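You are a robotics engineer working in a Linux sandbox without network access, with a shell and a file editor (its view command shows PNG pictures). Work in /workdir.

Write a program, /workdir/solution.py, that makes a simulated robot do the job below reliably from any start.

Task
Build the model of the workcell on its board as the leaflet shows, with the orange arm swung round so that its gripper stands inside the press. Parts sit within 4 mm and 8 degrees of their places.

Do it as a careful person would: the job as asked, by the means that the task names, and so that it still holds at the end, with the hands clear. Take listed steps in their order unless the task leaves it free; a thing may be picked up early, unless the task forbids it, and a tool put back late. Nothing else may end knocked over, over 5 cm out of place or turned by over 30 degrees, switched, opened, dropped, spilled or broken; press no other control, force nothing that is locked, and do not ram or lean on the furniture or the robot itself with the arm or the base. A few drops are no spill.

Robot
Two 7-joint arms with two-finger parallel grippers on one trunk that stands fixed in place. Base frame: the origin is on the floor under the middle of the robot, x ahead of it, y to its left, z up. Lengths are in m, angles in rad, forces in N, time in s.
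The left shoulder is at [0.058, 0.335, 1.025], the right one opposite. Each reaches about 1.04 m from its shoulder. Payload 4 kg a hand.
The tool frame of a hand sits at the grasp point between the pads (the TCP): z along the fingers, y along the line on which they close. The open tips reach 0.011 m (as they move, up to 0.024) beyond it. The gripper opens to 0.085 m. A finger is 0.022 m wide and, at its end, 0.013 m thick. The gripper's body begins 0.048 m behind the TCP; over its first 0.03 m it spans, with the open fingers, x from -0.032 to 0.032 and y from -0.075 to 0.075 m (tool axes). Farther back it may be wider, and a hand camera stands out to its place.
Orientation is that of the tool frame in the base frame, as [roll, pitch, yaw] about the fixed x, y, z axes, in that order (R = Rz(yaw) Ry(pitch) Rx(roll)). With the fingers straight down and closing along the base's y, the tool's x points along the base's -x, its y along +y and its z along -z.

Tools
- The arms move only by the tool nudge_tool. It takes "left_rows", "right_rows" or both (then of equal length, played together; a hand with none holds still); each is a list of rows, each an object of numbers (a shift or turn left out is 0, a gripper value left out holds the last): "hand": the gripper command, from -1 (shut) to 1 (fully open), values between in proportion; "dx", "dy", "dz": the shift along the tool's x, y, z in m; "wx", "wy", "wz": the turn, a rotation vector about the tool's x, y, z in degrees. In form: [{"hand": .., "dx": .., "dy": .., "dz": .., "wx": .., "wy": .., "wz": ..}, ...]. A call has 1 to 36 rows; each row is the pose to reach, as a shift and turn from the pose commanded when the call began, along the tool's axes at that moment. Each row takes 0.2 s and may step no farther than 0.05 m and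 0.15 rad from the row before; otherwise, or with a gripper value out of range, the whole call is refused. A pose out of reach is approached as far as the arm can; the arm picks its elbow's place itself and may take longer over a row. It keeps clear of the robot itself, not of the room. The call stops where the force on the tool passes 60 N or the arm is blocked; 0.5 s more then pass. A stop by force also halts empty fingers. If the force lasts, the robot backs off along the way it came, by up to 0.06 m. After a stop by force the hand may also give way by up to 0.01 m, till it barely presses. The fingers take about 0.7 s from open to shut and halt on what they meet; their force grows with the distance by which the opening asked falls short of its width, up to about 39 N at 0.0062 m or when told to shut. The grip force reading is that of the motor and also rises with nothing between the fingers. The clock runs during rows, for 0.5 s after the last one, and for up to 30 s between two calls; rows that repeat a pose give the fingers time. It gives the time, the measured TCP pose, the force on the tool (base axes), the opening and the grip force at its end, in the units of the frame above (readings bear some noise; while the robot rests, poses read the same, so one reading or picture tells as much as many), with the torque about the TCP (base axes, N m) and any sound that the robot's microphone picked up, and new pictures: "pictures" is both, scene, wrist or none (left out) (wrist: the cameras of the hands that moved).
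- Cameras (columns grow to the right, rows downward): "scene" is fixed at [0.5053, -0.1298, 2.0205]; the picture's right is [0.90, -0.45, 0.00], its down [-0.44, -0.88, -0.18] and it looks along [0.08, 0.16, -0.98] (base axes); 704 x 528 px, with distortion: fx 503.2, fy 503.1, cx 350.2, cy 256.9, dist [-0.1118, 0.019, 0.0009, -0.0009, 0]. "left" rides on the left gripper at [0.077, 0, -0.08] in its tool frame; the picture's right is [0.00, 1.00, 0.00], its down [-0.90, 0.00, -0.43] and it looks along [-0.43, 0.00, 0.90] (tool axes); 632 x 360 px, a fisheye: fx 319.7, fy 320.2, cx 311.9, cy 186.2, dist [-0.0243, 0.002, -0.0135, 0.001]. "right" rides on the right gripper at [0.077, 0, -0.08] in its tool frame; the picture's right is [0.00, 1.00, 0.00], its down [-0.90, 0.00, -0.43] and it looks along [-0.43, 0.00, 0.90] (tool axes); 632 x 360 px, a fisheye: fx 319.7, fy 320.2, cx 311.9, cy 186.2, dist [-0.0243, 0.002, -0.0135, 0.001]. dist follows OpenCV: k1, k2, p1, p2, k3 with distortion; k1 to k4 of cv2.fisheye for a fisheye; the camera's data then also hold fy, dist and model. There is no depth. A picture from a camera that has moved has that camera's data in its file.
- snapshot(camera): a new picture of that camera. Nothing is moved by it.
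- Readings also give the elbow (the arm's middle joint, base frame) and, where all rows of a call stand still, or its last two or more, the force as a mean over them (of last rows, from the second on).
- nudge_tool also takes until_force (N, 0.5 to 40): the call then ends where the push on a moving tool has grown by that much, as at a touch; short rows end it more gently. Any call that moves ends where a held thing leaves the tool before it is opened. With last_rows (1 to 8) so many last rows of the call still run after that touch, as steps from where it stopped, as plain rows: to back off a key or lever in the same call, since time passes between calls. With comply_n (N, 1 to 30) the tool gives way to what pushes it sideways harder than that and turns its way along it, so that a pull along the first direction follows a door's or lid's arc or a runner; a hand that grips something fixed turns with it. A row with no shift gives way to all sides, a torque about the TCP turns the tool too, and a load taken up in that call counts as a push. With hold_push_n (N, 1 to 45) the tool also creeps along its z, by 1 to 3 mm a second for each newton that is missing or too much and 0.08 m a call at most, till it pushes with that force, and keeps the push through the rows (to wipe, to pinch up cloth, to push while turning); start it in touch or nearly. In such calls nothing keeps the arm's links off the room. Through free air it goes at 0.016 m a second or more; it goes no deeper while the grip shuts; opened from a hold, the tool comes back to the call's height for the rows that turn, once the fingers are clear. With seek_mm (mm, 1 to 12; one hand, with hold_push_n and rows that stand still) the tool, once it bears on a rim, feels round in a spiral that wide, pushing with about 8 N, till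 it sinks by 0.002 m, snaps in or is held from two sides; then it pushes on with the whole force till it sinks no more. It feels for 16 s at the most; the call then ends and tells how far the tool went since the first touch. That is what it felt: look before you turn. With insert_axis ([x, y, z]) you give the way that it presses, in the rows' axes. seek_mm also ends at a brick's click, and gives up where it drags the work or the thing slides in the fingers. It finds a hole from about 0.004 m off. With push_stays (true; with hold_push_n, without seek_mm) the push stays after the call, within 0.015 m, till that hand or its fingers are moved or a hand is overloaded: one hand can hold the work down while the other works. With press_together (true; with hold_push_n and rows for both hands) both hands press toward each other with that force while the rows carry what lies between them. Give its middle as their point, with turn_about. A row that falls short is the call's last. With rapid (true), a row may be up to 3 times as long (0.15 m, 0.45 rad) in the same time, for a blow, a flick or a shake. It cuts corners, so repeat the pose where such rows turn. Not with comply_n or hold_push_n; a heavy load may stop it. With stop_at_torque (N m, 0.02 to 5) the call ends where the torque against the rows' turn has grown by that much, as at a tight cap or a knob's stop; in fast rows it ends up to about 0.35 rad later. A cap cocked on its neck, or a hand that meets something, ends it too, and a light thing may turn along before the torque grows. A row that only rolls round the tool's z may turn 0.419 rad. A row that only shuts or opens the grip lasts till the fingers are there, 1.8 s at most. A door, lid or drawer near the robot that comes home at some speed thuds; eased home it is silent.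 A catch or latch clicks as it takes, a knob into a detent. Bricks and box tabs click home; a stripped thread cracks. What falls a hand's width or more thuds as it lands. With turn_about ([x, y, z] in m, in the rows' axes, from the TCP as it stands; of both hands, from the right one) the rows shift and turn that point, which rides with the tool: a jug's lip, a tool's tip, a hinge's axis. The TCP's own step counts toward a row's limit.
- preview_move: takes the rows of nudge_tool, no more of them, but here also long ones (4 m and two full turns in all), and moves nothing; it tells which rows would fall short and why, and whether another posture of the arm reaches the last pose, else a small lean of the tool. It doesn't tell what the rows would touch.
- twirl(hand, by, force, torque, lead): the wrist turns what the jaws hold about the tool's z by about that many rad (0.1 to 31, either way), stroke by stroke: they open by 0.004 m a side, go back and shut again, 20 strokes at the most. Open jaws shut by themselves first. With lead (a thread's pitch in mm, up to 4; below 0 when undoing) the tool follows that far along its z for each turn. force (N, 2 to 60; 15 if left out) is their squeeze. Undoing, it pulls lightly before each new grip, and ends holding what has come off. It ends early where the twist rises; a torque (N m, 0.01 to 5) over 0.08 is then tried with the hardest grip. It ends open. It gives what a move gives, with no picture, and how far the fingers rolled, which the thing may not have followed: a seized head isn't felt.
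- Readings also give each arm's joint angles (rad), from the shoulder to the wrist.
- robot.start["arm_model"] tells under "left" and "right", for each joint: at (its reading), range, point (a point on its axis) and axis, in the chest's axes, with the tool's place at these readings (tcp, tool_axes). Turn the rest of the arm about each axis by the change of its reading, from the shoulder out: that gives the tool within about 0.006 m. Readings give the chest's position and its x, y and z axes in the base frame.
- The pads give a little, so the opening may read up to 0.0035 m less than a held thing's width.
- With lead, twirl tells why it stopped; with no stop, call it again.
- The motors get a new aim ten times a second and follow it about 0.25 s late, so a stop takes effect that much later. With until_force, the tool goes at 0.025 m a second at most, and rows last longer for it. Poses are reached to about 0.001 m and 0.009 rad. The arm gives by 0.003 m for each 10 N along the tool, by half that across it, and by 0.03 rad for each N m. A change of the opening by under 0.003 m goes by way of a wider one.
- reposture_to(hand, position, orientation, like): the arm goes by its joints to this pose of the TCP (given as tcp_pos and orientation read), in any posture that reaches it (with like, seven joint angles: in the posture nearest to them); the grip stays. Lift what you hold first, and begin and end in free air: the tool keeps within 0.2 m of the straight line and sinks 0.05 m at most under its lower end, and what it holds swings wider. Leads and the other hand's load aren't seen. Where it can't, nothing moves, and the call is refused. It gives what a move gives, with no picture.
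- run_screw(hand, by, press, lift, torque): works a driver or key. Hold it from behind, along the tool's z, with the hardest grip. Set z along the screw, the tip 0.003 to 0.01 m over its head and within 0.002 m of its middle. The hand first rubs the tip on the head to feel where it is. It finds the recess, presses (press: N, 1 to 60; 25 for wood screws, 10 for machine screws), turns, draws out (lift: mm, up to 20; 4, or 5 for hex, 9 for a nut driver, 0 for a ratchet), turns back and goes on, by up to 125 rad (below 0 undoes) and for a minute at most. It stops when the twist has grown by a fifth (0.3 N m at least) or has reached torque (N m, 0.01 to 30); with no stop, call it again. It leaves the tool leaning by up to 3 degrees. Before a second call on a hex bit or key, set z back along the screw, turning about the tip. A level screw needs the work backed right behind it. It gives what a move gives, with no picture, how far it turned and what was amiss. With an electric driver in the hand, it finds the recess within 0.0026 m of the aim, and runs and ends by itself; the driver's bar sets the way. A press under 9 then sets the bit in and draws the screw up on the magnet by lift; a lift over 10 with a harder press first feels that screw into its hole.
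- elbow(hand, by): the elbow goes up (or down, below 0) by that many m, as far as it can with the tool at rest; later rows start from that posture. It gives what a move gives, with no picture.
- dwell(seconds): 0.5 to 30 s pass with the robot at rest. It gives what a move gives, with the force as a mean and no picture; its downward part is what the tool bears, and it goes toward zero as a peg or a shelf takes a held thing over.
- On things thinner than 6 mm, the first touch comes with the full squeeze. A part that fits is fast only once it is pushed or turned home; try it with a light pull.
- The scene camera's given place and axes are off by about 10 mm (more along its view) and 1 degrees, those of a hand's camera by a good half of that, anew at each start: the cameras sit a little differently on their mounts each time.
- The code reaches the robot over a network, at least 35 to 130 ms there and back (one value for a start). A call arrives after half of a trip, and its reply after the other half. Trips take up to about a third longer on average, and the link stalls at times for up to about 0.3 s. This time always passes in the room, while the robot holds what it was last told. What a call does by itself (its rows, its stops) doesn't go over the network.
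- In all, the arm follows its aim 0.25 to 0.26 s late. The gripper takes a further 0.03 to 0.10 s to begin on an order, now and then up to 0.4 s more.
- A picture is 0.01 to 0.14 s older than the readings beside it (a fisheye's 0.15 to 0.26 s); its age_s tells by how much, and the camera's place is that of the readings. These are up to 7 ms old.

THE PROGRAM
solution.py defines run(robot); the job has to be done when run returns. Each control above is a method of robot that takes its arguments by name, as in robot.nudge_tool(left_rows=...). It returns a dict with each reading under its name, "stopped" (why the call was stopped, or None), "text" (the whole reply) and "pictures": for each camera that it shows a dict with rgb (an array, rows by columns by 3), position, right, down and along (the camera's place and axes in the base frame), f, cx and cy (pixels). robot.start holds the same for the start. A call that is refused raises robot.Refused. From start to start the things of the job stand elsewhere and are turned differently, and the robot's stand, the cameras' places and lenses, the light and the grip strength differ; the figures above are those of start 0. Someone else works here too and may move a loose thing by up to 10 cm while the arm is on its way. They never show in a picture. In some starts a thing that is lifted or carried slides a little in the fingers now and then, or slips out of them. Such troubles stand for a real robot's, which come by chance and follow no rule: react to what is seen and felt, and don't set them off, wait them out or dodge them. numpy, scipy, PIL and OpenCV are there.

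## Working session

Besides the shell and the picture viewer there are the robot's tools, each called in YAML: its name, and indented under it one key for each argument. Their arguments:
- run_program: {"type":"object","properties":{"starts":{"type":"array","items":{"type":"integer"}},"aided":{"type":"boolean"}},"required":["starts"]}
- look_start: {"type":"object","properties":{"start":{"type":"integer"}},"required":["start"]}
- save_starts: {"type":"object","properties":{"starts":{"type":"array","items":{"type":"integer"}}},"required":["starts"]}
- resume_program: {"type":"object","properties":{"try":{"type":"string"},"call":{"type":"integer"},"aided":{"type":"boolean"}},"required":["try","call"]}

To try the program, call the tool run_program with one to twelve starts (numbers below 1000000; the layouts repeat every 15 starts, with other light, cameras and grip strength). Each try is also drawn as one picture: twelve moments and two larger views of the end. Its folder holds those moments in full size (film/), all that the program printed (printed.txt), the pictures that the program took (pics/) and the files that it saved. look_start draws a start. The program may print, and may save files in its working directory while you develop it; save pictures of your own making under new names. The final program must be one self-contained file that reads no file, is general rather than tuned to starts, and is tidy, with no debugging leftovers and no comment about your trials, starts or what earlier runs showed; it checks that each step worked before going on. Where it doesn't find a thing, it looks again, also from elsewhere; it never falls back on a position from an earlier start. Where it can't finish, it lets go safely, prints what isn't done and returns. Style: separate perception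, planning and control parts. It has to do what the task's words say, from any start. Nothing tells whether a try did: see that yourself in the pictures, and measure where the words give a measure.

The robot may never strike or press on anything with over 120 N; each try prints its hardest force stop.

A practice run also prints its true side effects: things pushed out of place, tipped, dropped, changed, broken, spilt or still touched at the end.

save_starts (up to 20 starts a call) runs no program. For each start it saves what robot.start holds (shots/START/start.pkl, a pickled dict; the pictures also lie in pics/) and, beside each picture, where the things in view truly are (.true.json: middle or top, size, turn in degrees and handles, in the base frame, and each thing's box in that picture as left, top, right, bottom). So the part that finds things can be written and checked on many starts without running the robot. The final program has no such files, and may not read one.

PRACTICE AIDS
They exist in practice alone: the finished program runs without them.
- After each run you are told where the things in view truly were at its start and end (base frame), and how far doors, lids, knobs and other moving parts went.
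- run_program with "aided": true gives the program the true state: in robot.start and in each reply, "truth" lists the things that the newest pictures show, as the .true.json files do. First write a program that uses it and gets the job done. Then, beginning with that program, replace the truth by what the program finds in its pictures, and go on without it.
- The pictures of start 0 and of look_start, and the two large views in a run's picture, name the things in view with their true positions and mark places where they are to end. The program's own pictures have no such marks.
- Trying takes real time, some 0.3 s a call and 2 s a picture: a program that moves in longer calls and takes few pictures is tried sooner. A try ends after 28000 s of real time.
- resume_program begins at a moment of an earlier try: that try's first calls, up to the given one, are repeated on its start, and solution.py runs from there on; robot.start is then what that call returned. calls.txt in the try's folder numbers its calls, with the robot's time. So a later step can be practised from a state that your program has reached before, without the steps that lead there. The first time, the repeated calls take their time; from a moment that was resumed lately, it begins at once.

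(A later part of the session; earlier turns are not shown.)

```bash
cd /workdir && cat src/00_head.py src/10_shapes.py
```

```text
"""Builds the workcell model on its layout board, step by step as the leaflet shows.

The file has four parts: the shapes of the things, perception, planning and control.
Poses are 4 x 4 matrices in the base frame, in metres; shapes are written down in millimetres.
"""
import collections
import contextlib
import functools
import itertools
from dataclasses import dataclass

import cv2
import numpy as np
from scipy.ndimage import maximum_filter
from scipy.optimize import least_squares
from scipy.spatial import ConvexHull
from scipy.spatial.transform import Rotation

MM = 0.001
UP = np.array([0.0, 0.0, 1.0])
BENCH = np.array([[0.45, -0.55, 0.68], [1.08, 0.72, 0.82]])  # the space before the robot that is searched


def frame(position=(0, 0, 0), yaw=0.0, rotation=None):
    """A pose from a position, a turn about z in degrees and a rotation that precedes that turn."""
    pose = np.eye(4)
    c, s = np.cos(np.radians(yaw)), np.sin(np.radians(yaw))
    pose[:2, :2] = [[c, -s], [s, c]]
    if rotation is not None:
        pose[:3, :3] = pose[:3, :3] @ rotation
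    pose[:3, 3] = position
    return pose


def spin(vector):
    return Rotation.from_rotvec(vector).as_matrix()


def turn_of(rotation):
    return Rotation.from_matrix(rotation[:3, :3]).as_rotvec()


def inverse(pose):
    return frame(-pose[:3, 3] @ pose[:3, :3], rotation=pose[:3, :3].T)


def apply(pose, points):
    return np.asarray(points, float) @ pose[:3, :3].T + pose[:3, 3]


def shifted(pose, shift):
    return frame(pose[:3, 3] + shift, rotation=pose[:3, :3])


def moved(pose, step, pivot):
    """The pose after a shift step[:3] and a turn step[3:] about the pivot."""
    rotation = spin(step[3:])
    return frame(pivot + step[:3] + rotation @ (pose[:3, 3] - pivot), rotation=rotation @ pose[:3, :3])


def turned(pose, degrees, pivot):
    """The pose after a turn about the upright through the pivot."""
    return moved(pose, np.r_[0, 0, 0, np.radians(degrees) * UP], pivot)


def step_between(start, end):
    """Shift of the origin and rotation vector that lead from one pose to the other."""
    return np.r_[end[:3, 3] - start[:3, 3], turn_of(end[:3, :3] @ start[:3, :3].T)]


def yaw_of(pose):
    return np.degrees(np.arctan2(pose[1, 0] - pose[0, 1], pose[0, 0] + pose[1, 1]))


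def tilt_of(pose):
    return np.degrees(np.arccos(np.clip(pose[2, 2], -1, 1)))


def wrap(degrees):
    return (degrees + 180) % 360 - 180


def unit(vectors):
    return vectors / np.maximum(np.linalg.norm(vectors, axis=-1, keepdims=True), 1e-12)


def attitude(heading, swing=(0, 0, 0)):
    """The tool's rotation: fingers down, swung by a rotation vector, and the camera's side turned to a heading."""
    return frame(yaw=heading)[:3, :3] @ spin(swing) @ np.diag([1.0, -1, -1])


def leaning(heading, lean):
    """The attitude with the fingers leaned toward the camera's side."""
    return attitude(heading, (0, -np.radians(lean), 0))


def heading_and_swing(pose):
    """Undoes attitude."""
    axis = np.cross(-UP, pose[:3, 2])
    swing = unit(axis) * np.arctan2(np.linalg.norm(axis), -pose[2, 2])
    side = spin(-swing) @ pose[:3, 0]
    heading = np.degrees(np.arctan2(side[1], side[0]))
    return heading, swing @ frame(yaw=heading)[:3, :3]


# ======================================================================================
# Shapes
# ======================================================================================

NOTHING, BOARD, POCKET, BLACK, SLATE, GREY, STEEL, WHITE, CREAM, ORANGE, BLUE, YELLOW, BARS, PRINT = range(14)

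# The ranges of log brightness, log red to green and log blue to green, each beside that of the bench's wood.
COLOURS = {
    BOARD: ((-0.2, 0.3), (-0.19, -0.11), (0.15, 0.27)), POCKET: ((-1.2, -0.3), (-0.21, -0.08), (0.15, 0.35)),
    BLACK: ((-2.0, -0.7), (-0.2, -0.02), (0.08, 0.35)), SLATE: ((-1.2, 0.0), (-0.2, -0.04), (0.12, 0.35)),
    GREY: ((-0.6, 0.4), (-0.2, -0.06), (0.14, 0.32)), STEEL: ((-0.5, 0.6), (-0.22, -0.05), (0.13, 0.33)),
    WHITE: ((0.2, 0.7), (-0.2, -0.1), (0.2, 0.32)), CREAM: ((-0.4, 0.5), (-0.17, -0.06), (-0.03, 0.14)),
    ORANGE: ((-1.3, 0.0), (0.3, 0.9), (-0.7, -0.1)), BLUE: ((-1.0, 0.1), (-0.7, -0.3), (0.55, 1.0)),
    YELLOW: ((-0.5, 0.4), (-0.08, 0.14), (-1.2, -0.35)), BARS: ((-1.8, -0.4), (-0.18, 0.06), (-0.05, 0.3)),
    PRINT: ((-0.6, 0.7), (-0.2, -0.08), (0.14, 0.3))}


class Solid:
    """A convex body of one material, given by its corners in mm."""

    def __init__(self, corners, material, smooth=False, crisp=True):
        self.corners = np.asarray(corners, float) * MM
        self.material, self.smooth, self.crisp = material, smooth, crisp
        hull = ConvexHull(self.corners)
        planes, face = np.unique(hull.equations.round(6) + 0.0, axis=0, return_inverse=True)
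        self.normals, self.offsets = planes[:, :3], -planes[:, 3]
        self.triangles = self.corners[hull.simplices]
        self.triangle_normals = hull.equations[:, :3]
        face = face.ravel()
        self.edges = [self.corners[np.delete(hull.simplices[i], k)]
                      for i, others in enumerate(hull.neighbors) for k, j in enumerate(others)
                      if i < j and self.normals[face[i]] @ self.normals[face[j]] < 0.9999]

    def depth(self, points):
        """Roughly how far the points lie outside; below zero inside."""
        return (points @ self.normals.T - self.offsets).max(1)

    def crossing(self, origin, rays):
        """Where the rays go in and out, and by which faces."""
        along = rays @ self.normals.T
        reach = (self.offsets - self.normals @ origin) / np.where(np.abs(along) < 1e-12, 1e-12, along)
        enter, leave = np.where(along <= -1e-12, reach, -np.inf), np.where(along > -1e-12, reach, np.inf)
        first, last, rows = enter.argmax(1), leave.argmin(1), np.arange(len(rays))
        return enter[rows, first], leave[rows, last], first, last


def box(xs, ys, zs, material, **how):
    """A box; a single number stands for a span that is centred on zero."""
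    spans = [(-span / 2, span / 2) if np.isscalar(span) else span for span in (xs, ys, zs)]
    return Solid(list(itertools.product(*spans)), material, **how)


def block(x, y, size_x, size_y, zs, material, **how):
    return box((x - size_x / 2, x + size_x / 2), (y - size_y / 2, y + size_y / 2), zs, material, **how)


def disc(a, b, radius):
    count = 24 if radius > 6 else 12
    angles = (np.arange(count) + 0.5) * 2 * np.pi / count
    radius = radius * 2 / (1 + np.cos(np.pi / count))
    return np.c_[a + radius * np.cos(angles), b + radius * np.sin(angles)]


def post(x, y, radius, zs, material, **how):
    return Solid([(a, b, z) for a, b in disc(x, y, radius) for z in zs], material, smooth=True, **how)


def slab(profile, width, material, **how):
    """An outline in the x-z plane, drawn out along y."""
    return Solid([(x, y, z) for x, z in profile for y in (-width / 2, width / 2)], material, **how)


def both(*values):
    """The values with every choice of signs."""
    return list(itertools.product(*[(-value, value) for value in values]))


class Shape:
    """A union of solids, less some hollows."""

    def __init__(self, solids, hollows=(), spacing=1.5):
        self.solids, self.hollows = solids, hollows
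        self.corners = np.vstack([solid.corners for solid in solids])
        self.low, self.high = self.corners.min(0), self.corners.max(0)
        self.middle = (self.low + self.high) / 2
        self.radius = np.linalg.norm(self.corners - self.middle, axis=1).max()
        if spacing:
            self._sample_edges(spacing * MM)
            self._sample_faces(max(3 * MM, 1.5 * spacing * MM))

    def depth(self, points):
        depth = np.min([solid.depth(points) for solid in self.solids], axis=0)
        return np.max([depth] + [-hollow.depth(points) for hollow in self.hollows], axis=0)

    def _sample_edges(self, spacing):
        points, tangents = [], []
        for solid in [*self.solids, *self.hollows]:
            for start, end in solid.edges if solid.crisp else ():
                count = max(1, int(np.linalg.norm(end - start) / spacing))
                points.append(start + (end - start) * ((np.arange(count) + 0.5) / count)[:, None])
                tangents.append(np.tile(unit(end - start), (count, 1)))
        points, tangents = np.vstack(points), np.vstack(tangents)
        keep = np.abs(self.depth(points)) < 0.1 * MM
        keep &= np.min([solid.depth(points) for solid in self.solids], axis=0) > -0.1 * MM
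        self.edge_points, self.edge_tangents = points[keep], tangents[keep]

    def _sample_faces(self, spacing):
        random = np.random.default_rng(0)
        found = []
        for solid, sign in [(solid, 1) for solid in self.solids] + [(hollow, -1) for hollow in self.hollows]:
            sides = solid.triangles[:, 1:] - solid.triangles[:, :1]
            areas = np.linalg.norm(np.cross(sides[:, 0], sides[:, 1]), axis=1) / 2
            which = random.choice(len(areas), int(4 * areas.sum() / spacing ** 2) + 4, p=areas / areas.sum())
            points = np.einsum("ij,ijk->ik", random.dirichlet(np.ones(3), len(which)), solid.triangles[which])
            found.append(np.c_[points, sign * solid.triangle_normals[which], np.full(len(which), solid.material)])
        found = np.vstack(found)
        outside = self.depth(found[:, :3] + found[:, 3:6] * 0.2 * MM) > 0
        found = found[outside & (self.depth(found[:, :3] - found[:, 3:6] * 0.2 * MM) < 0)]
        found = found[np.unique(np.floor(found[:, :3] / spacing + 0.37), axis=0, return_index=True)[1]]
        self.face_points, self.face_normals, self.face_materials = found[:, :3], found[:, 3:6], found[:, 6].astype(int)

    def rests(self):
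        """The poses in which the shape can lie on a level surface at the origin, upright first."""
        centre = self.face_points.mean(0)
        hull = ConvexHull(self.corners)
        rests = [np.eye(4)]
        for plane in np.unique(hull.equations.round(5), axis=0):
            down = plane[:3]
            feet = self.corners[self.corners @ down + plane[3] > -0.3 * MM]
            rotation = Rotation.align_vectors([-UP], [down])[0].as_matrix()
            foot = ConvexHull((feet - centre) @ rotation[:2].T)
            steady = -foot.equations[:, 2].max() > -0.2 * (centre @ down + plane[3])
            if steady and all(rest[2, :3] @ down > -0.98 for rest in rests):
                rests.append(frame(np.r_[-rotation[:2] @ centre, -plane[3]], rotation=rotation))
        return rests

    def cast(self, pose, origin, rays):
        """For unit rays from one origin: distance, normal, material and smoothness of the first hit."""
        origin, rays = apply(inverse(pose), origin), rays @ pose[:3, :3]
        distance, normal = np.full(len(rays), np.inf), np.zeros((len(rays), 3))
        material, smooth = np.zeros(len(rays), int), np.zeros(len(rays), bool)
        offset = self.middle - origin
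        near = np.flatnonzero(offset @ offset - (rays @ offset) ** 2 < self.radius ** 2)
        hollows = [hollow.crossing(origin, rays[near]) for hollow in self.hollows]
        for solid in self.solids if len(near) else ():
            enter, leave, face, _ = solid.crossing(origin, rays[near])
            facing, stuff = solid.normals[face], np.full(len(near), solid.material)
            for hollow, (start, end, _, wall) in zip(self.hollows, hollows):
                through = (start <= enter + 1e-6) & (enter < end)
                enter = np.where(through, end, enter)
                facing[through], stuff[through] = -hollow.normals[wall[through]], hollow.material
            hit = (enter > 0) & (enter < leave - 1e-6) & (enter < distance[near])
            rows = near[hit]
            distance[rows], normal[rows], material[rows], smooth[rows] = enter[hit], facing[hit], stuff[hit], solid.smooth
        return distance, normal @ pose[:3, :3].T, material, smooth


# The board's frame lies in its top face. Each part's frame lies in its underside, on the axis
# of the foot or socket by which it is fitted, and is parallel to the board's in the finished model.
BOARD_THICKNESS, POCKET_DEPTH, POCKET_PLAY, PAINT = 14, 8, 1.7, (-0.5, 0.02)
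POCKETS = {"conveyor": (158, 0, 42, 180), "vat": (-128, 62, 50, 60), "press": (-128, -45, 54, 76),
           "left fence": (-35, 95, 90, 14), "right fence": (70, 95, 90, 14), "pedestal": (35, -45, 44, 44)}

SHAPES = {
    "board": Shape(
        [box(400, 230, (-BOARD_THICKNESS, 0), BOARD), box((-55, 95), (-109.7, -94.8), PAINT, WHITE),
         block(121, -8, 2, 162, PAINT, YELLOW)] + [block(18.5, y, 207, 2, PAINT, YELLOW) for y in (-89, 73)],
        [block(x, y, a + POCKET_PLAY, b + POCKET_PLAY, (-POCKET_DEPTH, 0), POCKET)
         for x, y, a, b in POCKETS.values()], spacing=3),
    "conveyor": Shape(
        [box(42, 180, (0, 3), BLACK), box(41.6, 180, (41, 49), STEEL), box(37.4, 181, (46, 49.6), BLUE)]
        + [block(x, y, 5.8, 6, (3, 41), STEEL) for x in (-17.9, 17.9) for y in (-79, 0, 79)]
        + [block(x, y, 13, 14, (49.6, 53.3), WHITE) for x, y in both(9, 38.4) + both(9, 58.4)], spacing=2),
    "vat": Shape([slab([(x, z) for x in (-24.9, 24.9) for z in (0, 88)] + [(-10, 98), (10, 98)], 59.6, GREY)],
                 spacing=2),
    "press": Shape(
        [box(53.8, 75.9, (0, 22.5), BLACK), box(49.6, 71.7, (22.5, 55), CREAM), box(43.2, 47, (55, 70.5), STEEL)]
        + [post(x, y, 4, (55, 112), STEEL) for x, y in both(20, 31)]
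        + [post(x, y, 2.5, (112, 121), STEEL) for x, y in both(20, 31)], spacing=2),
    "fence": Shape(
        [box(89.6, 14, (0, 16), BLACK), box(80, 4, (94.5, 98), BLACK), box(80, 4, (56, 60.5), BLACK),
         box(80, 4, (16, 28.5), BLACK), box(80, 1.5, (28.5, 94.5), BARS, crisp=False)]
        + [block(x, 0, 5, 5, (16, 99.6), YELLOW) for x in (-42.5, 42.5)]),
    "pedestal": Shape([box(43.8, 43.8, (0, 21), SLATE), post(0, 0, 4.9, (21, 42.5), STEEL)]),
    "arm": Shape(
        [post(0, 0, 18.9, (0, 21.8), ORANGE), slab(disc(3.2, 31.5, 9.7), 25.8, ORANGE, smooth=True),
         slab(disc(3.2, 31.5, 5.6), 29.2, SLATE, smooth=True),
         slab([(-8, 21.8), (12.3, 21.8), (12.3, 33.9), (-6.4, 57.6), (-23.5, 57.6), (-23.5, 52)], 17.5, ORANGE),
         block(-15, 0, 7.3, 7.3, (57.6, 74.7), STEEL)], spacing=1.2),
    "forearm": Shape(
        [box(21.4, 19.3, (0, 16.5), ORANGE), box((10.7, 23.5), 13.1, (1.6, 14.4), SLATE),
         slab([(-10.7, 0), (-10.7, 14.8), (-68, 12.2), (-68, 0)], 14.3, ORANGE),
         slab(disc(-72.5, 8, 7.5), 17.6, ORANGE, smooth=True), box((-102, -72.5), 13.4, (0, 4.2), ORANGE),
         block(-93, 0, 7.1, 7.1, (4.2, 16.8), STEEL)],
        [box(8.8, 8.8, (0, 16.5), ORANGE)], spacing=1.2),
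    "gripper": Shape(
        [box(17.5, 17.5, (0, 12.5), STEEL), box((-33, -8.75), 11.5, (0, 8.4), STEEL),
         box((-77, -33), 35.3, (0, 9), STEEL)]
        + [post(x, y, 2.9, (9, 9.4), BLUE) for x, side in ((-68.7, 6), (-45.5, 13)) for y in (-side, side)],
        [box(9.8, 9.8, (0, 12.5), STEEL)], spacing=1.2),
    "crown": Shape([box(53.8, 79.9, (0, 19.6), CREAM)], [box(25.6, 53.4, (12.6, 19.6), CREAM)]),
    "cabinet": Shape([box(23.6, 51.5, (0, 39.5), GREY)]),
    "leaflet": Shape([Solid([(x, y + back, z) for x in (-210, 210) for y, z in ((-96, 0), (57, 265))
                             for back in (0, 4)], PRINT)], spacing=4),
}


@dataclass
class Joint:
    """How a part is fitted: on which other part, where (mm), and how deep it goes in or on (mm)."""
    base: str
    place: tuple
    depth: float


# The parts in the order of the leaflet's steps.
JOINTS = {
    **{name: Joint("board", (*POCKETS[name][:2], -POCKET_DEPTH), POCKET_DEPTH)
       for name in ("conveyor", "press", "vat", "right fence", "left fence", "pedestal")},
    "arm": Joint("pedestal", (0, 0, 21), 21.5),
    "forearm": Joint("arm", (-15, 0, 57.6), 17.1),
    "gripper": Joint("forearm", (-93, 0, 4.2), 12.6),
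    "crown": Joint("press", (0, 0, 112), 9),
    "cabinet": Joint("crown", (0, 0, 12.6), 7)}

# The parts of the orange arm, and how far each hangs forward in the play of its socket, in degrees.
SAGS = {"arm": 0, "forearm": 3, "gripper": 2}

# The turn about z, in degrees, after which a kind of thing is the same again.
PERIODS = {"conveyor": 180, "vat": 180, "press": 180, "fence": 180, "pedestal": 90, "arm": 360, "forearm": 360,
           "gripper": 360, "crown": 180, "cabinet": 180, "leaflet": 360}


def kind_of(name):
    return name.split()[-1]


def shape_of(name):
    return SHAPES[kind_of(name)]


def fingertip(gap):
    """How far the fingertips reach beyond the TCP at an opening."""
    return 0.011 + 0.0545 * (np.sqrt(1 - ((gap / 2 - 0.0044) / 0.0572) ** 2) - 0.746)


def hand_boxes(gap):
    """The hand in its tool frame as rows of lowest and highest corners; fingers first."""
    half, tip = gap / 2 / MM, fingertip(gap) / MM
    paired = [(-11.5, half, tip - 40, 11.5, half + 13.5, tip),
              (-16, half + 1, tip - 60, 16, half + 35, tip - 38),
              (-20, max(half - 4, 0), -70, 20, half + 22, tip - 52),
              (-9, 60, -92, 9, 78, -33)]
    single = [(-32, -38, -100, 32, 38, -48), (-20, -75, -95, 20, 75, -70), (-42, -42, -350, 42, 42, -95),
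              (35, -22, -122, 100, 22, -80), (35, -48, -172, 92, 48, -138), (-60, -22, -124, -30, 22, -80)]
    rows = [row for x0, y0, z0, x1, y1, z1 in paired
            for row in ((x0, y0, z0, x1, y1, z1), (x0, -y1, z0, x1, -y0, z1))]
    return np.array(rows + single).reshape(-1, 2, 3) * MM
```

```bash
cd /workdir && cat src/20_see.py src/25_search.py
```

```text
# ======================================================================================
# Perception
# ======================================================================================

BEVEL = 0.9 * MM


class View:
    """One picture of a hand's fisheye camera, with the camera's pose and that of the tool."""

    def __init__(self, picture, tool, gap, pose):
        self.rgb = np.asarray(picture["rgb"])
        self.focal = np.array([picture["f"], picture.get("fy", picture["f"])])
        self.centre = np.array([picture["cx"], picture["cy"]])
        self.bend = np.asarray(picture["dist"], float)
        self.tool, self.gap, self.pose = tool, gap, pose
        self.smooth = cv2.GaussianBlur(self.rgb.astype(np.float32), (0, 0), 0.6)
        self.soft = cv2.GaussianBlur(self.smooth, (0, 0), 0.8)
        self.free = self._unblocked()
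        self.colours, self.likenesses = self._colours(), {}

    def project(self, points, pose=None):
        local = apply(inverse(self.pose if pose is None else pose), points)
        side = np.hypot(local[..., 0], local[..., 1]) + 1e-12
        angle = np.minimum(np.arctan2(side, local[..., 2]), 1.3)
        square = angle ** 2
        k1, k2, k3, k4 = self.bend[:4]
        scale = angle * (1 + square * (k1 + square * (k2 + square * (k3 + square * k4)))) / side
        return local[..., :2] * scale[..., None] * self.focal + self.centre

    def _unblocked(self):
        """The pixels that show the room: neither the fingers nor the dark corners."""
        height, width = self.rgb.shape[:2]
        free = np.zeros((height, width), np.uint8)
        cv2.circle(free, tuple(int(c) for c in self.centre), int(self.focal[0] * 0.98), 1, -1)
        free[:4], free[-4:], free[:, :4], free[:, -4:] = 0, 0, 0, 0
        self.field = free.astype(bool)
        for low, high in hand_boxes(self.gap)[:8]:
            corners = np.array(list(itertools.product(*[np.linspace(a, b, 4) for a, b in zip(low, high)])))
            outline = cv2.convexHull(self.project(apply(self.tool, corners)).round().astype(np.int32))
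            cv2.fillConvexPoly(free, outline, 0)
            cv2.polylines(free, [outline], True, 0, 5)
        return free.astype(bool)

    def _colours(self):
        """The picture in the terms of COLOURS, which hardly depend on the light."""
        red, green, blue = np.log(self.smooth + 6).transpose(2, 0, 1)
        colours = np.dstack([green, red - green, blue - green])
        wood = self.free & (np.abs(colours - [5.1, 0.24, -0.4]) < [0.8, 0.16, 0.25]).all(2)
        return colours - (np.median(colours[wood], axis=0) if wood.mean() > 0.02 else [5.1, 0.21, -0.33])

    def likeness(self, material):
        """From 0 to 1, how much each pixel looks like the material."""
        if material not in self.likenesses:
            low, high = np.transpose(COLOURS[material])
            excess = (self.colours - np.clip(self.colours, low, high)) / [0.15, 0.04, 0.05]
            self.likenesses[material] = np.exp(-0.5 * (excess ** 2).sum(2)).astype(np.float32)
        return self.likenesses[material]

    @staticmethod
    def lookup(image, pixels):
        columns = np.clip(pixels[..., 0] + 0.5, 0, image.shape[1] - 1).astype(int)
        return image[np.clip(pixels[..., 1] + 0.5, 0, image.shape[0] - 1).astype(int), columns]

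    def hidden(self, points, others):
        """Which points lie behind the fingers or other things, or outside the picture."""
        hidden = ~self.lookup(self.free, self.project(points))
        rays = points - self.pose[:3, 3]
        for shape, pose in others:
            hidden |= shape.cast(pose, self.pose[:3, 3], unit(rays))[0] < np.linalg.norm(rays, axis=1) - MM
        return hidden


class Edges:
    """Points on edges as a view should show them, each with the direction across its edge in the picture."""

    def __init__(self, view, points, sideways, trust, rise=0):
        self.view, self.points, self.sideways, self.trust = view, points, sideways, trust
        self.rise, self.pixels = rise * np.ones(len(points)), view.project(points)
        along = view.project(points + np.cross(sideways, unit(points - view.pose[:3, 3])) * 0.1 * MM) - self.pixels
        self.across = unit(along[:, ::-1] * [-1, 1])
        self.across *= np.sign(((view.project(points + sideways * 0.1 * MM) - self.pixels) * self.across).sum(1))[:, None]

    def match(self, reach):
        """How far across each point the picture has its edge (pixels), and a weight for that."""
        steps = np.arange(-reach - 1, reach + 1.01, 0.5)
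        if not len(self.points):
            return np.zeros(0), np.zeros(0)
        along = self.across[:, ::-1] * [1, -1]
        line = self.pixels[:, None] + self.across[:, None] * steps[:, None]
        profile = 0
        for side in (-1, 0, 1):
            spots = (line + side * along[:, None]).astype(np.float32)
            profile = profile + cv2.remap(self.view.smooth, spots[..., 0], spots[..., 1], cv2.INTER_CUBIC) / 3
        slope = profile[:, 2:] - profile[:, :-2]
        strength = np.sqrt((slope ** 2).mean(2)) * (slope[..., 2] * self.rise[:, None] >= 0)
        before, here, after = strength[:, :-2], strength[:, 1:-1], strength[:, 2:]
        merit = np.where((here >= before) & (here > after), here, 0) * np.exp(-0.5 * (steps[2:-2] / reach) ** 2)
        rows, best = np.arange(len(merit)), merit.argmax(1)
        before, here, after = before[rows, best], here[rows, best], after[rows, best]
        offset = steps[2:-2][best] + 0.25 * (after - before) / np.maximum(2 * here - before - after, 1e-6)
        weight = np.clip((here - 2.5) / 8, 0, 1) * (merit[rows, best] > 0) * self.trust
        return np.where(weight > 0, offset, 0), weight

    def motion(self, pivot):
        """Pixels across the edges for each unit of shift, and of turn about the pivot."""
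        shift = np.stack([((self.view.project(self.points + 1e-5 * axis) - self.pixels) * self.across).sum(1)
                          for axis in np.eye(3)], axis=1) / 1e-5
        return np.c_[shift, np.cross(self.points - pivot, shift)]


def edges_of(view, shape, pose, others=(), lone=True):
    """The edges of a shape that a view should show; if lone, only those with no other edge close beside them."""
    eye, points = view.pose[:3, 3], apply(pose, shape.edge_points)
    keep = view.lookup(view.free, view.project(points))
    points, tangents = points[keep], shape.edge_tangents[keep] @ pose[:3, :3].T
    reach, rays = np.linalg.norm(points - eye, axis=1), unit(points - eye)
    sideways = np.cross(rays, tangents)
    good, sideways = np.linalg.norm(sideways, axis=1) > 0.3, unit(sideways)
    probes = unit(rays + sideways * (np.array([-2.4, -0.4, 0.4, 2.4]) / view.focal[0])[:, None, None])
    distance, normal, material, smooth = [
        values.reshape(4, len(points), *values.shape[1:]) for values in shape.cast(pose, eye, probes.reshape(-1, 3))]
    distance = np.minimum(distance, 9.0)

    def differ(a, b):
        bent = (normal[a] * normal[b]).sum(1) < np.where(smooth[a] & smooth[b], 0.3, 0.9)
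        spot = probes[b] * distance[b, :, None] - probes[a] * distance[a, :, None]
        apart = np.abs((spot * normal[a]).sum(1)) > 3 * MM
        return (material[a] != material[b]) | ((material[a] != NOTHING) & (bent | apart))

    good &= differ(1, 2) & (np.abs(np.minimum(distance[1], distance[2]) - reach) < 1.5 * MM)
    if lone:
        good &= ~differ(0, 1) & ~differ(2, 3)
    for side in (-4, 4):
        good[good] = ~view.hidden(points[good] + sideways[good] * (side * reach[good] / view.focal[0])[:, None], others)
    # Edges are rounded and lit from above, so the line between a top and a side shows a little down the side.
    crease = (np.abs(distance[1:3] - reach) < 3 * MM).all(0) & (((normal[2] - normal[1]) * sideways).sum(1) > 0.2)
    upper = np.where(normal[1][:, 2:] > normal[2][:, 2:], normal[1], normal[2])
    points = points - BEVEL * upper * (crease * np.abs(normal[1][:, 2] - normal[2][:, 2]))[:, None]
    blue = np.select([material == WHITE, np.isin(material, (YELLOW, POCKET))], [1, -1], 0)
    rise = (blue[2] - blue[1]) * (material[1:3] == BOARD).any(0)
    return Edges(view, points[good], sideways[good], np.where(crease, 0.5, 1.0)[good], rise[good])


def solve(rows, offsets, weights, stiffness, pull, scale):
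    """Robust least squares with a prior. Gives the step and its information matrix."""
    step = np.zeros(rows.shape[1])
    for width in (3, 2, 1.4, 1, 1, 1):
        trust = weights / (1 + ((offsets - rows @ step) / (scale * width)) ** 2) ** 2 / (2 * scale) ** 2
        information = rows.T @ (rows * trust[:, None]) + stiffness
        step = np.linalg.solve(information, rows.T @ (offsets * trust) + stiffness @ pull)
    return step, information


def slack(shift, turn, axes=np.eye(3)):
    """The stiffness of a prior with these spreads (mm, degrees) along and about the given axes."""
    stiffness = np.zeros((6, 6))
    stiffness[:3, :3] = axes @ np.diag(1 / (np.ones(3) * shift * MM) ** 2) @ axes.T
    stiffness[3:, 3:] = axes @ np.diag(1 / np.radians(np.ones(3) * turn) ** 2) @ axes.T
    return stiffness


class Fit:
    """A fitted pose, which of its edge points were found in place, and the pose's spread."""

    def __init__(self, pose, found, information):
        self.pose, self.found, self.count = pose, found, len(found)
        self.support = found.sum() / max(self.count, 1)
        self.spread = np.sqrt(np.diag(np.linalg.inv(information)))


def fit_edges(edges_at, pose, stiffness, reaches):
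    """Moves a pose till its edges, which a function lists view by view, lie on those in the pictures."""
    expected = pose
    for reach in reaches:
        by_view = edges_at(pose)
        offsets, weights = np.hstack([edges.match(reach) for edges in by_view])
        rows = np.vstack([edges.motion(pose[:3, 3]) for edges in by_view])
        scale = reach / 4 + 0.3 * (len(by_view) > 1)
        step, information = solve(rows, offsets, weights, stiffness, step_between(pose, expected), scale)
        pose = moved(pose, step, pose[:3, 3])
    return Fit(pose, (np.abs(offsets - rows @ step) < 0.3 + scale) & (weights > 0.1), information)


def fit_pose(views, shape, pose, stiffness, others=(), reaches=(5, 3, 2, 2)):
    return fit_edges(lambda now: [edges_of(view, shape, now, others) for view in views], pose, stiffness, reaches)


def colour_share(views, shape, pose, others=()):
    """How well the pictures show the shape's colours where it would be, from 0 to 1."""
    some = slice(None, None, 1 + len(shape.face_points) // 1000)
    points, normals = apply(pose, shape.face_points[some]), shape.face_normals[some] @ pose[:3, :3].T
    values = [np.zeros(1)]
    for view in views:
        eye = view.pose[:3, 3]
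        rays = unit(points - eye)
        seen = np.flatnonzero((normals * rays).sum(1) < -0.25)
        seen = seen[shape.cast(pose, eye, rays[seen])[0] > np.linalg.norm(points[seen] - eye, axis=1) - MM]
        seen = seen[~view.hidden(points[seen], others)]
        pixels, materials = view.project(points[seen]), shape.face_materials[some][seen]
        values += [view.lookup(view.likeness(material), pixels[materials == material]) for material in set(materials)]
    return np.concatenate(values).mean()


class Stencil:
    """A shape as it looks from straight above: its edges, and spots on its top faces."""

    def __init__(self, shape, rest, ceiling=np.inf):
        self.rest = rest
        eye = apply(rest, shape.middle) + 5 * UP

        def tops(points):
            rays = unit(points - eye)
            distance, _, material, _ = shape.cast(rest, eye, rays)
            return eye[2] + rays[:, 2] * np.minimum(distance, 9.0), material

        points = apply(rest, shape.edge_points)
        across = np.cross(UP, shape.edge_tangents @ rest[:3, :3].T)
        level = np.linalg.norm(across, axis=1) > 0.5
        points, across = points[level], unit(across[level])
        (left, one), (right, other) = tops(points + across * MM), tops(points - across * MM)
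        keep = (np.abs(np.maximum(left, right) - points[:, 2]) < 2 * MM) & (points[:, 2] < ceiling)
        keep &= (np.abs(left - right) > 3 * MM) | (one != other)
        keep = self._some(np.flatnonzero(keep), 70)
        self.edges, self.bearings = points[keep], np.arctan2(across[keep, 1], across[keep, 0])
        points = apply(rest, shape.face_points)
        keep = points[:, 2] < ceiling
        for aside in np.array([(1, 0, 0), (-1, 0, 0), (0, 1, 0), (0, -1, 0)]) * 1.2 * MM:
            height, material = tops(points + aside)
            keep &= (np.abs(height - points[:, 2]) < 2.5 * MM) & (material == shape.face_materials)
        keep = self._some(np.flatnonzero(keep), 40)
        self.spots, self.materials = points[keep], shape.face_materials[keep]
        self.radius = np.linalg.norm(self.edges[:, :2], axis=1).max()

    @staticmethod
    def _some(rows, count):
        return np.random.default_rng(0).permutation(rows)[:count]


@functools.cache
def stencils(kind):
    """One stencil for each way in which a kind of thing can lie, upright first."""
    if kind in ("board", "leaflet"):
        return [Stencil(SHAPES[kind], np.eye(4), ceiling=0.13)]
    return [Stencil(SHAPES[kind], rest) for rest in SHAPES[kind].rests()]


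class Relief:
    """What some views show on level planes over a patch of the table, for sliding stencils across."""

    STOREY, MESH = 4 * MM, 6

    def __init__(self, views, low, high, margin, cell=2 * MM):
        self.views, self.cell, self.border, self.layers = views, cell, int(margin / cell) + 2, {}
        self.low, self.size = np.asarray(low), ((np.asarray(high) - low) / cell).astype(int) + 1
        meshes = np.indices((self.size + 2 * self.border) // self.MESH + 1).transpose(1, 2, 0)
        self.nodes = self.low + cell * ((meshes + 0.5) * self.MESH - 0.5 - self.border)

    def _pixels(self, view, height):
        """Where a view shows the cells at a height; worked out at the nodes of a coarser mesh."""
        pixels = view.project(np.dstack([self.nodes, np.full(self.nodes.shape[:2], height)]))
        return cv2.resize(pixels.astype(np.float32), None, fx=self.MESH, fy=self.MESH)

    def layer(self, height, material=None):
        """The mean over the views of how much a plane looks like a material, or else of its edges' directions."""
        key = (round(height / self.STOREY), material)
        if key not in self.layers:
            total, count = 0, 0
            for view in self.views:
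                pixels = self._pixels(view, key[0] * self.STOREY)
                seen = cv2.remap(view.free.astype(np.float32), pixels, None, cv2.INTER_NEAREST)
                if material is None:
                    flat = cv2.remap(view.soft, pixels, None, cv2.INTER_LINEAR)
                    dx, dy = [cv2.Sobel(flat, cv2.CV_32F, *order, scale=0.25) for order in ((0, 1), (1, 0))]
                    xx, yy, xy = [(a * b).mean(2) for a, b in ((dx, dx), (dy, dy), (dx, dy))]
                    value = np.stack([xx - yy, 2 * xy]) / (xx + yy + 12 ** 2)
                else:
                    value = cv2.remap(view.likeness(material), pixels, None, cv2.INTER_LINEAR)[None]
                total, count = total + value * seen, count + seen
            mean = (total / np.maximum(count, min(1.5, len(self.views)))).astype(np.float32)
            self.layers[key] = [cv2.GaussianBlur(plane, (0, 0), 0.8) for plane in mean]
        return self.layers[key]

    def _scores(self, stencil, pose, colour):
        terms = []
        for point, bearing in zip(apply(pose, stencil.edges), 2 * (stencil.bearings + np.radians(yaw_of(pose)))):
            terms += [(point, plane, share / len(stencil.edges))
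                      for plane, share in zip(self.layer(point[2]), (np.cos(bearing), np.sin(bearing)))]
        for point, material in zip(apply(pose, stencil.spots), stencil.materials if colour else ()):
            terms.append((point, self.layer(point[2], material)[0], colour / len(stencil.spots)))
        scores = np.zeros(self.size, np.float32)
        for point, plane, weight in terms:
            i, j = np.round(point[:2] / self.cell).astype(int) + self.border
            cv2.scaleAdd(plane[i:i + self.size[0], j:j + self.size[1]], float(weight), scores, scores)
        return scores

    def search(self, stencil, heights, yaws, colour=0.0):
        """Yields (score, pose) for a stencil that stands at one of the heights, the best place first."""
        poses = [frame((0, 0, height), yaw) for height in heights for yaw in yaws]
        best, which = np.full(self.size, -np.inf, np.float32), np.zeros(self.size, int)
        for number, pose in enumerate(poses):
            scores = self._scores(stencil, pose, colour)
            which[scores > best], best = number, np.maximum(best, scores)
        peaks = np.argwhere(best == maximum_filter(best, 7))
        for i, j in peaks[np.argsort(-best[tuple(peaks.T)])[:100]]:
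            place = [*(self.low + self.cell * np.array([i, j])), 0]
            yield best[i, j], shifted(poses[which[i, j]], place) @ stencil.rest


def find_board(view, guess=None):
    """The board's pose as one view has it, near a guess or anywhere on the bench; None if it is not there."""
    stencil = stencils("board")[0]
    if guess is None:
        relief = Relief([view], *BENCH[:, :2], stencil.radius, 5 * MM)
        _, guess = next(relief.search(stencil, np.arange(*BENCH[:, 2], 0.016), np.arange(0, 360, 3)))
    relief = Relief([view], guess[:2, 3] - 0.04, guess[:2, 3] + 0.04, stencil.radius, 3 * MM)
    _, pose = next(relief.search(stencil, guess[2, 3] + np.arange(-3, 4) * 0.008, yaw_of(guess) + np.arange(-3, 4)))
    fit = fit_pose([view], SHAPES["board"], pose, slack(10, 2), reaches=(8, 6, 4, 3, 2, 2))
    return fit if fit.support > 0.6 and fit.count > 120 else None


def calibrate(sightings, mounts):
    """The board's pose and the cameras' places on the hands that agree best with (side, view, fit) sightings."""
    sides, first = list(mounts), sightings[0][2].pose

    def unpack(x):
        return (frame(first[:3, 3] + x[:3], yaw_of(first) + np.degrees(x[3])),
                {side: mounts[side] @ frame(part[:3], rotation=spin(part[3:]))
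                 for side, part in zip(sides, x[4:].reshape(-1, 6))})

    def errors(x):
        board, found = unpack(x)
        rows = [x[4:] / np.tile([8, 8, 8, 15, 15, 15], len(sides)) / MM]
        for side, view, fit in sightings:
            step = step_between(view.tool @ found[side] @ inverse(view.pose) @ fit.pose, board)
            rows.append(step / np.hypot(np.array([0.7, 0.7, 0.6, 2, 2, 1.7]) * MM, 3 * fit.spread))
        return np.concatenate(rows)

    return unpack(least_squares(errors, np.zeros(4 + 6 * len(sides)), loss="soft_l1", f_scale=2, x_scale=MM).x)
```

```bash
cd /workdir && cat src/28_scene.py
```

```text
def like(name, pose, other):
    """Of the poses that come to the same for a symmetric part, the one whose turn is nearest to another's."""
    period = PERIODS[kind_of(name)]
    return pose @ frame(yaw=period * np.round(wrap(yaw_of(other) - yaw_of(pose)) / period))


def best_views(views, shape, pose, others, count):
    """The views that show most of a shape, and from nearest."""
    points = apply(pose, shape.face_points[::20])
    return sorted(views, key=lambda view: np.linalg.norm(view.pose[:3, 3] - points.mean(0))
                  + view.hidden(points, others).mean())[:count]


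class Scene:
    """What is known of the bench: the poses of the board and of the things that have been found."""

    def __init__(self, board):
        self.poses, self.fitted, self.held, self.spots = {"board": board}, set(), None, []
        self.table = board[2, 3] - BOARD_THICKNESS * MM

    def things(self, *left_out):
        """Shapes and poses of the things that can hide others."""
        return [(shape_of(name), pose) for name, pose in self.poses.items() if name not in ("board", *left_out)]

    def outward(self):
        """The level direction from the press to the pedestal. The orange arm points against it."""
        return unit((self.poses["pedestal"] - self.poses["press"])[:3, 3] * [1, 1, 0])

    def goal(self, name):
        """Where a part belongs on the part that bears it."""
        joint = JOINTS[name]
        goal = self.poses[joint.base] @ frame(np.array(joint.place) * MM)
        if name in SAGS:
            x, y, _ = self.outward()
            goal = turned(goal, np.degrees(np.arctan2(y, x)) - yaw_of(goal), goal[:3, 3])
        return goal

    def nearest_goal(self, name, pose):
        return like(name, self.goal(name), pose)

    def on_board(self, points):
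        board = SHAPES["board"]
        return (np.abs(apply(inverse(self.poses["board"]), points)[..., :2]) < board.high[:2]).all(-1)

    def _has_room(self, name, pose):
        """Whether a thing could be there: on the board or beside it, and not inside another thing."""
        points = apply(pose, shape_of(name).face_points[::5])
        feet = points[points[:, 2] < points[:, 2].min() + 5 * MM]
        if abs(self.on_board(feet).mean() - (feet[:, 2].min() > self.table + 4 * MM)) > 0.45:
            return False
        if "leaflet" in self.poses and name != "leaflet":
            local, leaflet = apply(inverse(self.poses["leaflet"]), feet.mean(0)), SHAPES["leaflet"]
            if abs(local[0]) < leaflet.high[0] and local[1] > leaflet.low[1]:
                return False
        return all((shape.depth(apply(inverse(other), points)) < 2 * MM).mean() < 0.2
                   for shape, other in self.things(name)
                   if np.linalg.norm(apply(other, shape.middle) - points.mean(0)) < shape.radius + 0.1)

    def find(self, name, relief, fallen=False):
        """Searches a patch for a thing that stands on the table, or else that lies anyhow on table or board."""
        kind, shape, others = kind_of(name), shape_of(name), self.things(name)
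        guesses = []
        for number, stencil in enumerate(stencils(kind)[:None if fallen else 1]):
            yaws = np.arange(0, 360 if number else PERIODS[kind], np.clip(np.degrees(4 * MM / stencil.radius), 3, 10))
            for level in [self.table] + [self.poses["board"][2, 3]] * fallen:
                found = relief.search(stencil, [level], yaws, colour=0.7)
                guesses += itertools.islice((guess for guess in found if self._has_room(name, guess[1])), 3)
        found = []
        for score, pose in sorted(guesses, key=lambda guess: -guess[0])[:10]:
            views = best_views(relief.views, shape, pose, (), 4)
            stiffness = slack([4, 4, 3], [4, 4, 6]) if fallen else slack([4, 4, 0.3], [0.05, 0.05, 6])
            fit = fit_pose(views, shape, pose, stiffness, others, (4, 3, 2, 2))
            merit = fit.support * min(1, 0.3 + colour_share(views, shape, fit.pose, others)) * min(1, fit.count / 100)
            if merit > (0.3 if kind == "leaflet" else 0.5):
                found.append((score + merit * (kind != "leaflet"), fit.pose))
        if found:
            self.poses[name] = like(name, max(found, key=lambda entry: entry[0])[1], self.poses["board"])
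        return bool(found)

    def at_goal(self, name, place):
        """Whether a place is so near to a part's goal that the part may have got in there."""
        ready = JOINTS[name].base in (*self.fitted, "board") and (name not in SAGS or "press" in self.poses)
        return ready and np.linalg.norm(self.goal(name)[:2, 3] - place[:2]) < 0.03 + shape_of(name).radius

    def find_near(self, name, views, place):
        """Searches for a part around a place, first in its goal if that is near."""
        if self.at_goal(name, place):
            self.check(name, views)
        return name in self.poses or self.find(name, Relief(views, place[:2] - 0.16, place[:2] + 0.16, 0.12), True)

    def find_all(self, views):
        """Searches the whole bench for the things that are still missing. Gives the names of those not found."""
        if "leaflet" not in self.poses:
            self.find("leaflet", Relief(views, BENCH[0, :2], BENCH[1, :2] + [0.1, 0], 0.25, 4 * MM))
        relief = Relief(views, *BENCH[:, :2], 0.11)
        missing = [name for name in JOINTS if name not in self.poses and not self.find(name, relief)]
        self.spots = self.spots or [np.r_[apply(pose, shape.middle)[:2], self.table] for shape, pose in self.things("leaflet")]
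        fences = ["right fence", "left fence"]
        if all(name in self.poses and name not in self.fitted for name in fences):
            self.poses.update(zip(fences, sorted((self.poses[name] for name in fences), key=lambda pose: pose[1, 3])))
        return missing

    def steady(self, view, load=()):
        """Corrects a view's pose by where it shows the board."""
        board = self.poses["board"]
        fit = fit_pose([view], SHAPES["board"], board, slack(1.5, 0.2), self.things() + list(load), (6, 4, 2, 2))
        if fit.support > 0.45 and fit.count > 60:
            view.pose = board @ inverse(fit.pose) @ view.pose

    def refit(self, name, view, stiffness, reaches, load=()):
        return fit_pose([view], shape_of(name), self.poses[name], stiffness, self.things(name) + list(load), reaches)

    def check(self, name, views):
        """Measures a part at its goal, where it may also sit high or askew. True if it is well seated."""
        shape, joint, others = shape_of(name), JOINTS[name], self.things(name)
        seat = self.nearest_goal(name, self.poses.pop(name, self.poses["board"]))
        self.fitted.discard(name)
        seat = seat @ frame(rotation=spin([0, -np.radians(SAGS.get(name, 0)), 0]))
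        views = best_views(views, shape, seat, others, 3)
        stiffness = slack([1.5, 1.5, 1], [0.5, 1, 2], seat[:3, :3]) if name in SAGS else slack([1.5, 1.5, 0.5], [0.2, 0.2, 2])
        best = fit_pose(views, shape, seat, stiffness, others, (6, 4, 2, 2))
        if best.support < 0.85:
            starts = [seat @ frame(UP * joint.depth * MM)]
            for axis, sign in itertools.product((0, 1), (-1, 1)):
                edge = np.eye(3)[axis] * shape.high[axis] * sign
                tilt = np.cross(UP, unit(edge)) * min(joint.depth * MM / (2 * shape.high[axis]), 0.25)
                starts += [seat @ moved(np.eye(4), np.r_[unit(edge) * -slip * MM, tilt], edge) for slip in (0, 5)]
            fits = [fit_pose(views, shape, start, slack(3, 2.5), others, (8, 5, 3, 2, 2)) for start in starts]
            askew = max(fits, key=lambda fit: fit.found.sum())
            best = askew if askew.support > best.support + 0.15 and askew.count > 0.7 * best.count else best
        if best.support > 0.4:
            self.poses[name], step = best.pose, step_between(seat, best.pose)
            if np.linalg.norm(step[:3]) < 3.2 * MM and np.linalg.norm(step[3:]) < np.radians(5):
                self.fitted.add(name)
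        return name in self.fitted

    def unsettled(self, views):
        """The fitted parts that the views do not show where they were. A part that bears a good one is good."""
        names, bearers = [], set()
        for name in [name for name in reversed(JOINTS) if name in self.fitted]:
            shape, pose, others = shape_of(name), self.poses[name], self.things(name)
            fit = fit_pose(best_views(views, shape, pose, others, 3), shape, pose, slack(1, 1), others, (4, 2, 2))
            if name in bearers or fit.support > 0.45 or fit.count < 50:
                bearers.add(JOINTS[name].base)
            else:
                names.insert(0, name)
        return names

    def gone(self, view, load=()):
        """The loose parts that the view should show well, but does not."""
        names = []
        for name in set(self.poses) & set(JOINTS) - self.fitted:
            points = apply(self.poses[name], shape_of(name).face_points[::20])
            others = self.things(name) + list(load)
            if np.linalg.norm(points.mean(0) - view.pose[:3, 3]) < 0.35 and view.hidden(points, others).mean() < 0.4:
                fit = self.refit(name, view, slack([2, 2, 0.5], [0.1, 0.1, 2]), (5, 3, 2), load)
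                colour = colour_share([view], shape_of(name), fit.pose, others)
                if fit.count > 20 and fit.support < 0.4 and colour < 0.3:
                    names.append(name)
        return names


class Load:
    """A part between the fingers, kept as its pose in the frame of the hand's camera.

    The edges in the first picture serve as marks, by which later pictures show whether the part has slid."""

    def __init__(self, name, view, expected, others):
        self.name, self.shape = name, shape_of(name)
        along = unit(np.cross(UP, view.tool[:3, 1]))
        fits = [fit_pose([view], self.shape, shifted(expected, along * shift * MM), slack([3, 3, 0.7], [0.2, 0.2, 2]),
                         others, (10, 6, 4, 3, 2, 2)) for shift in (0, -4, 4, -8, 8)]
        best = max(fits, key=lambda fit: fit.support)
        best = fits[0] if fits[0].support > best.support - 0.05 else best
        self.place, self.support = inverse(view.pose) @ best.pose, best.support
        edges = edges_of(view, self.shape, best.pose, others, lone=False)
        offsets, weights = edges.match(2)
        ranges = np.linalg.norm(edges.points - view.pose[:3, 3], axis=1)
        marks = edges.points + edges.sideways * (offsets * ranges / view.focal[0])[:, None]
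        keep = weights > 0.25
        self.marks = apply(inverse(best.pose), marks[keep])
        self.sideways, self.telling = edges.sideways[keep] @ best.pose[:3, :3], np.abs(edges.across[keep, 1]) > 0.5

    def seen_from(self, camera):
        return camera @ self.place

    def _slides(self, view, xs, zs, turns):
        """Poses that the part may have slid to, and the stiffness of a fit that lets it slide."""
        pose, axes = self.seen_from(view.pose), view.tool[:3, :3]
        starts = [moved(pose, np.r_[axes @ [x * MM, 0, z * MM], axes[:, 1] * np.radians(turn)], view.tool[:3, 3])
                  for x, z, turn in itertools.product(xs, zs, turns)]
        return starts, slack([3, 0.3, 3], [0.3, 3, 0.3], axes)

    def follow(self, view):
        """Takes note if the part has slid or turned between the pads. False if the marks do not show any more."""
        def marks_at(pose):
            return [Edges(view, apply(pose, self.marks), self.sideways @ pose[:3, :3].T, 1.0)]

        kept = fit_edges(marks_at, self.seen_from(view.pose), slack(0.15, 0.1), (2, 2))
        if kept.found[self.telling].mean() > 0.75:
            return True
        starts, stiffness = self._slides(view, (0, -5, 5), (0, 4, 8, 12), (0, -4, 4, -8, 8, -13, 13, -19, 19))
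        slid = max((fit_edges(marks_at, start, stiffness, (8, 5, 3, 2, 2)) for start in starts),
                   key=lambda fit: fit.found.sum() - 100 * np.linalg.norm((fit.pose - kept.pose)[:3, 3]))
        if slid.found.sum() > kept.found.sum() + 0.2 * self.telling.sum() + 3:
            self.place = inverse(view.pose) @ slid.pose
        return max(kept.support, slid.support) > 0.4

    def follow_from_aside(self, view, aside, others):
        """The same for a flat part, which its own hand sees edge-on, by a view from the other hand."""
        starts, stiffness = self._slides(view, (0,), (0, 6, 12), (0, -6, 6, -13, 13, -20, 20))
        best = fit_pose([aside], self.shape, starts[0], stiffness, others, (3, 2, 2))
        if best.support < 0.7:
            fits = [fit_pose([aside], self.shape, start, stiffness, others, (8, 5, 3, 2, 2)) for start in starts]
            best = max([best, *fits], key=lambda fit: fit.found.sum())
        if best.support > 0.4:
            self.place = inverse(view.pose) @ best.pose
        return best.support > 0.4
```

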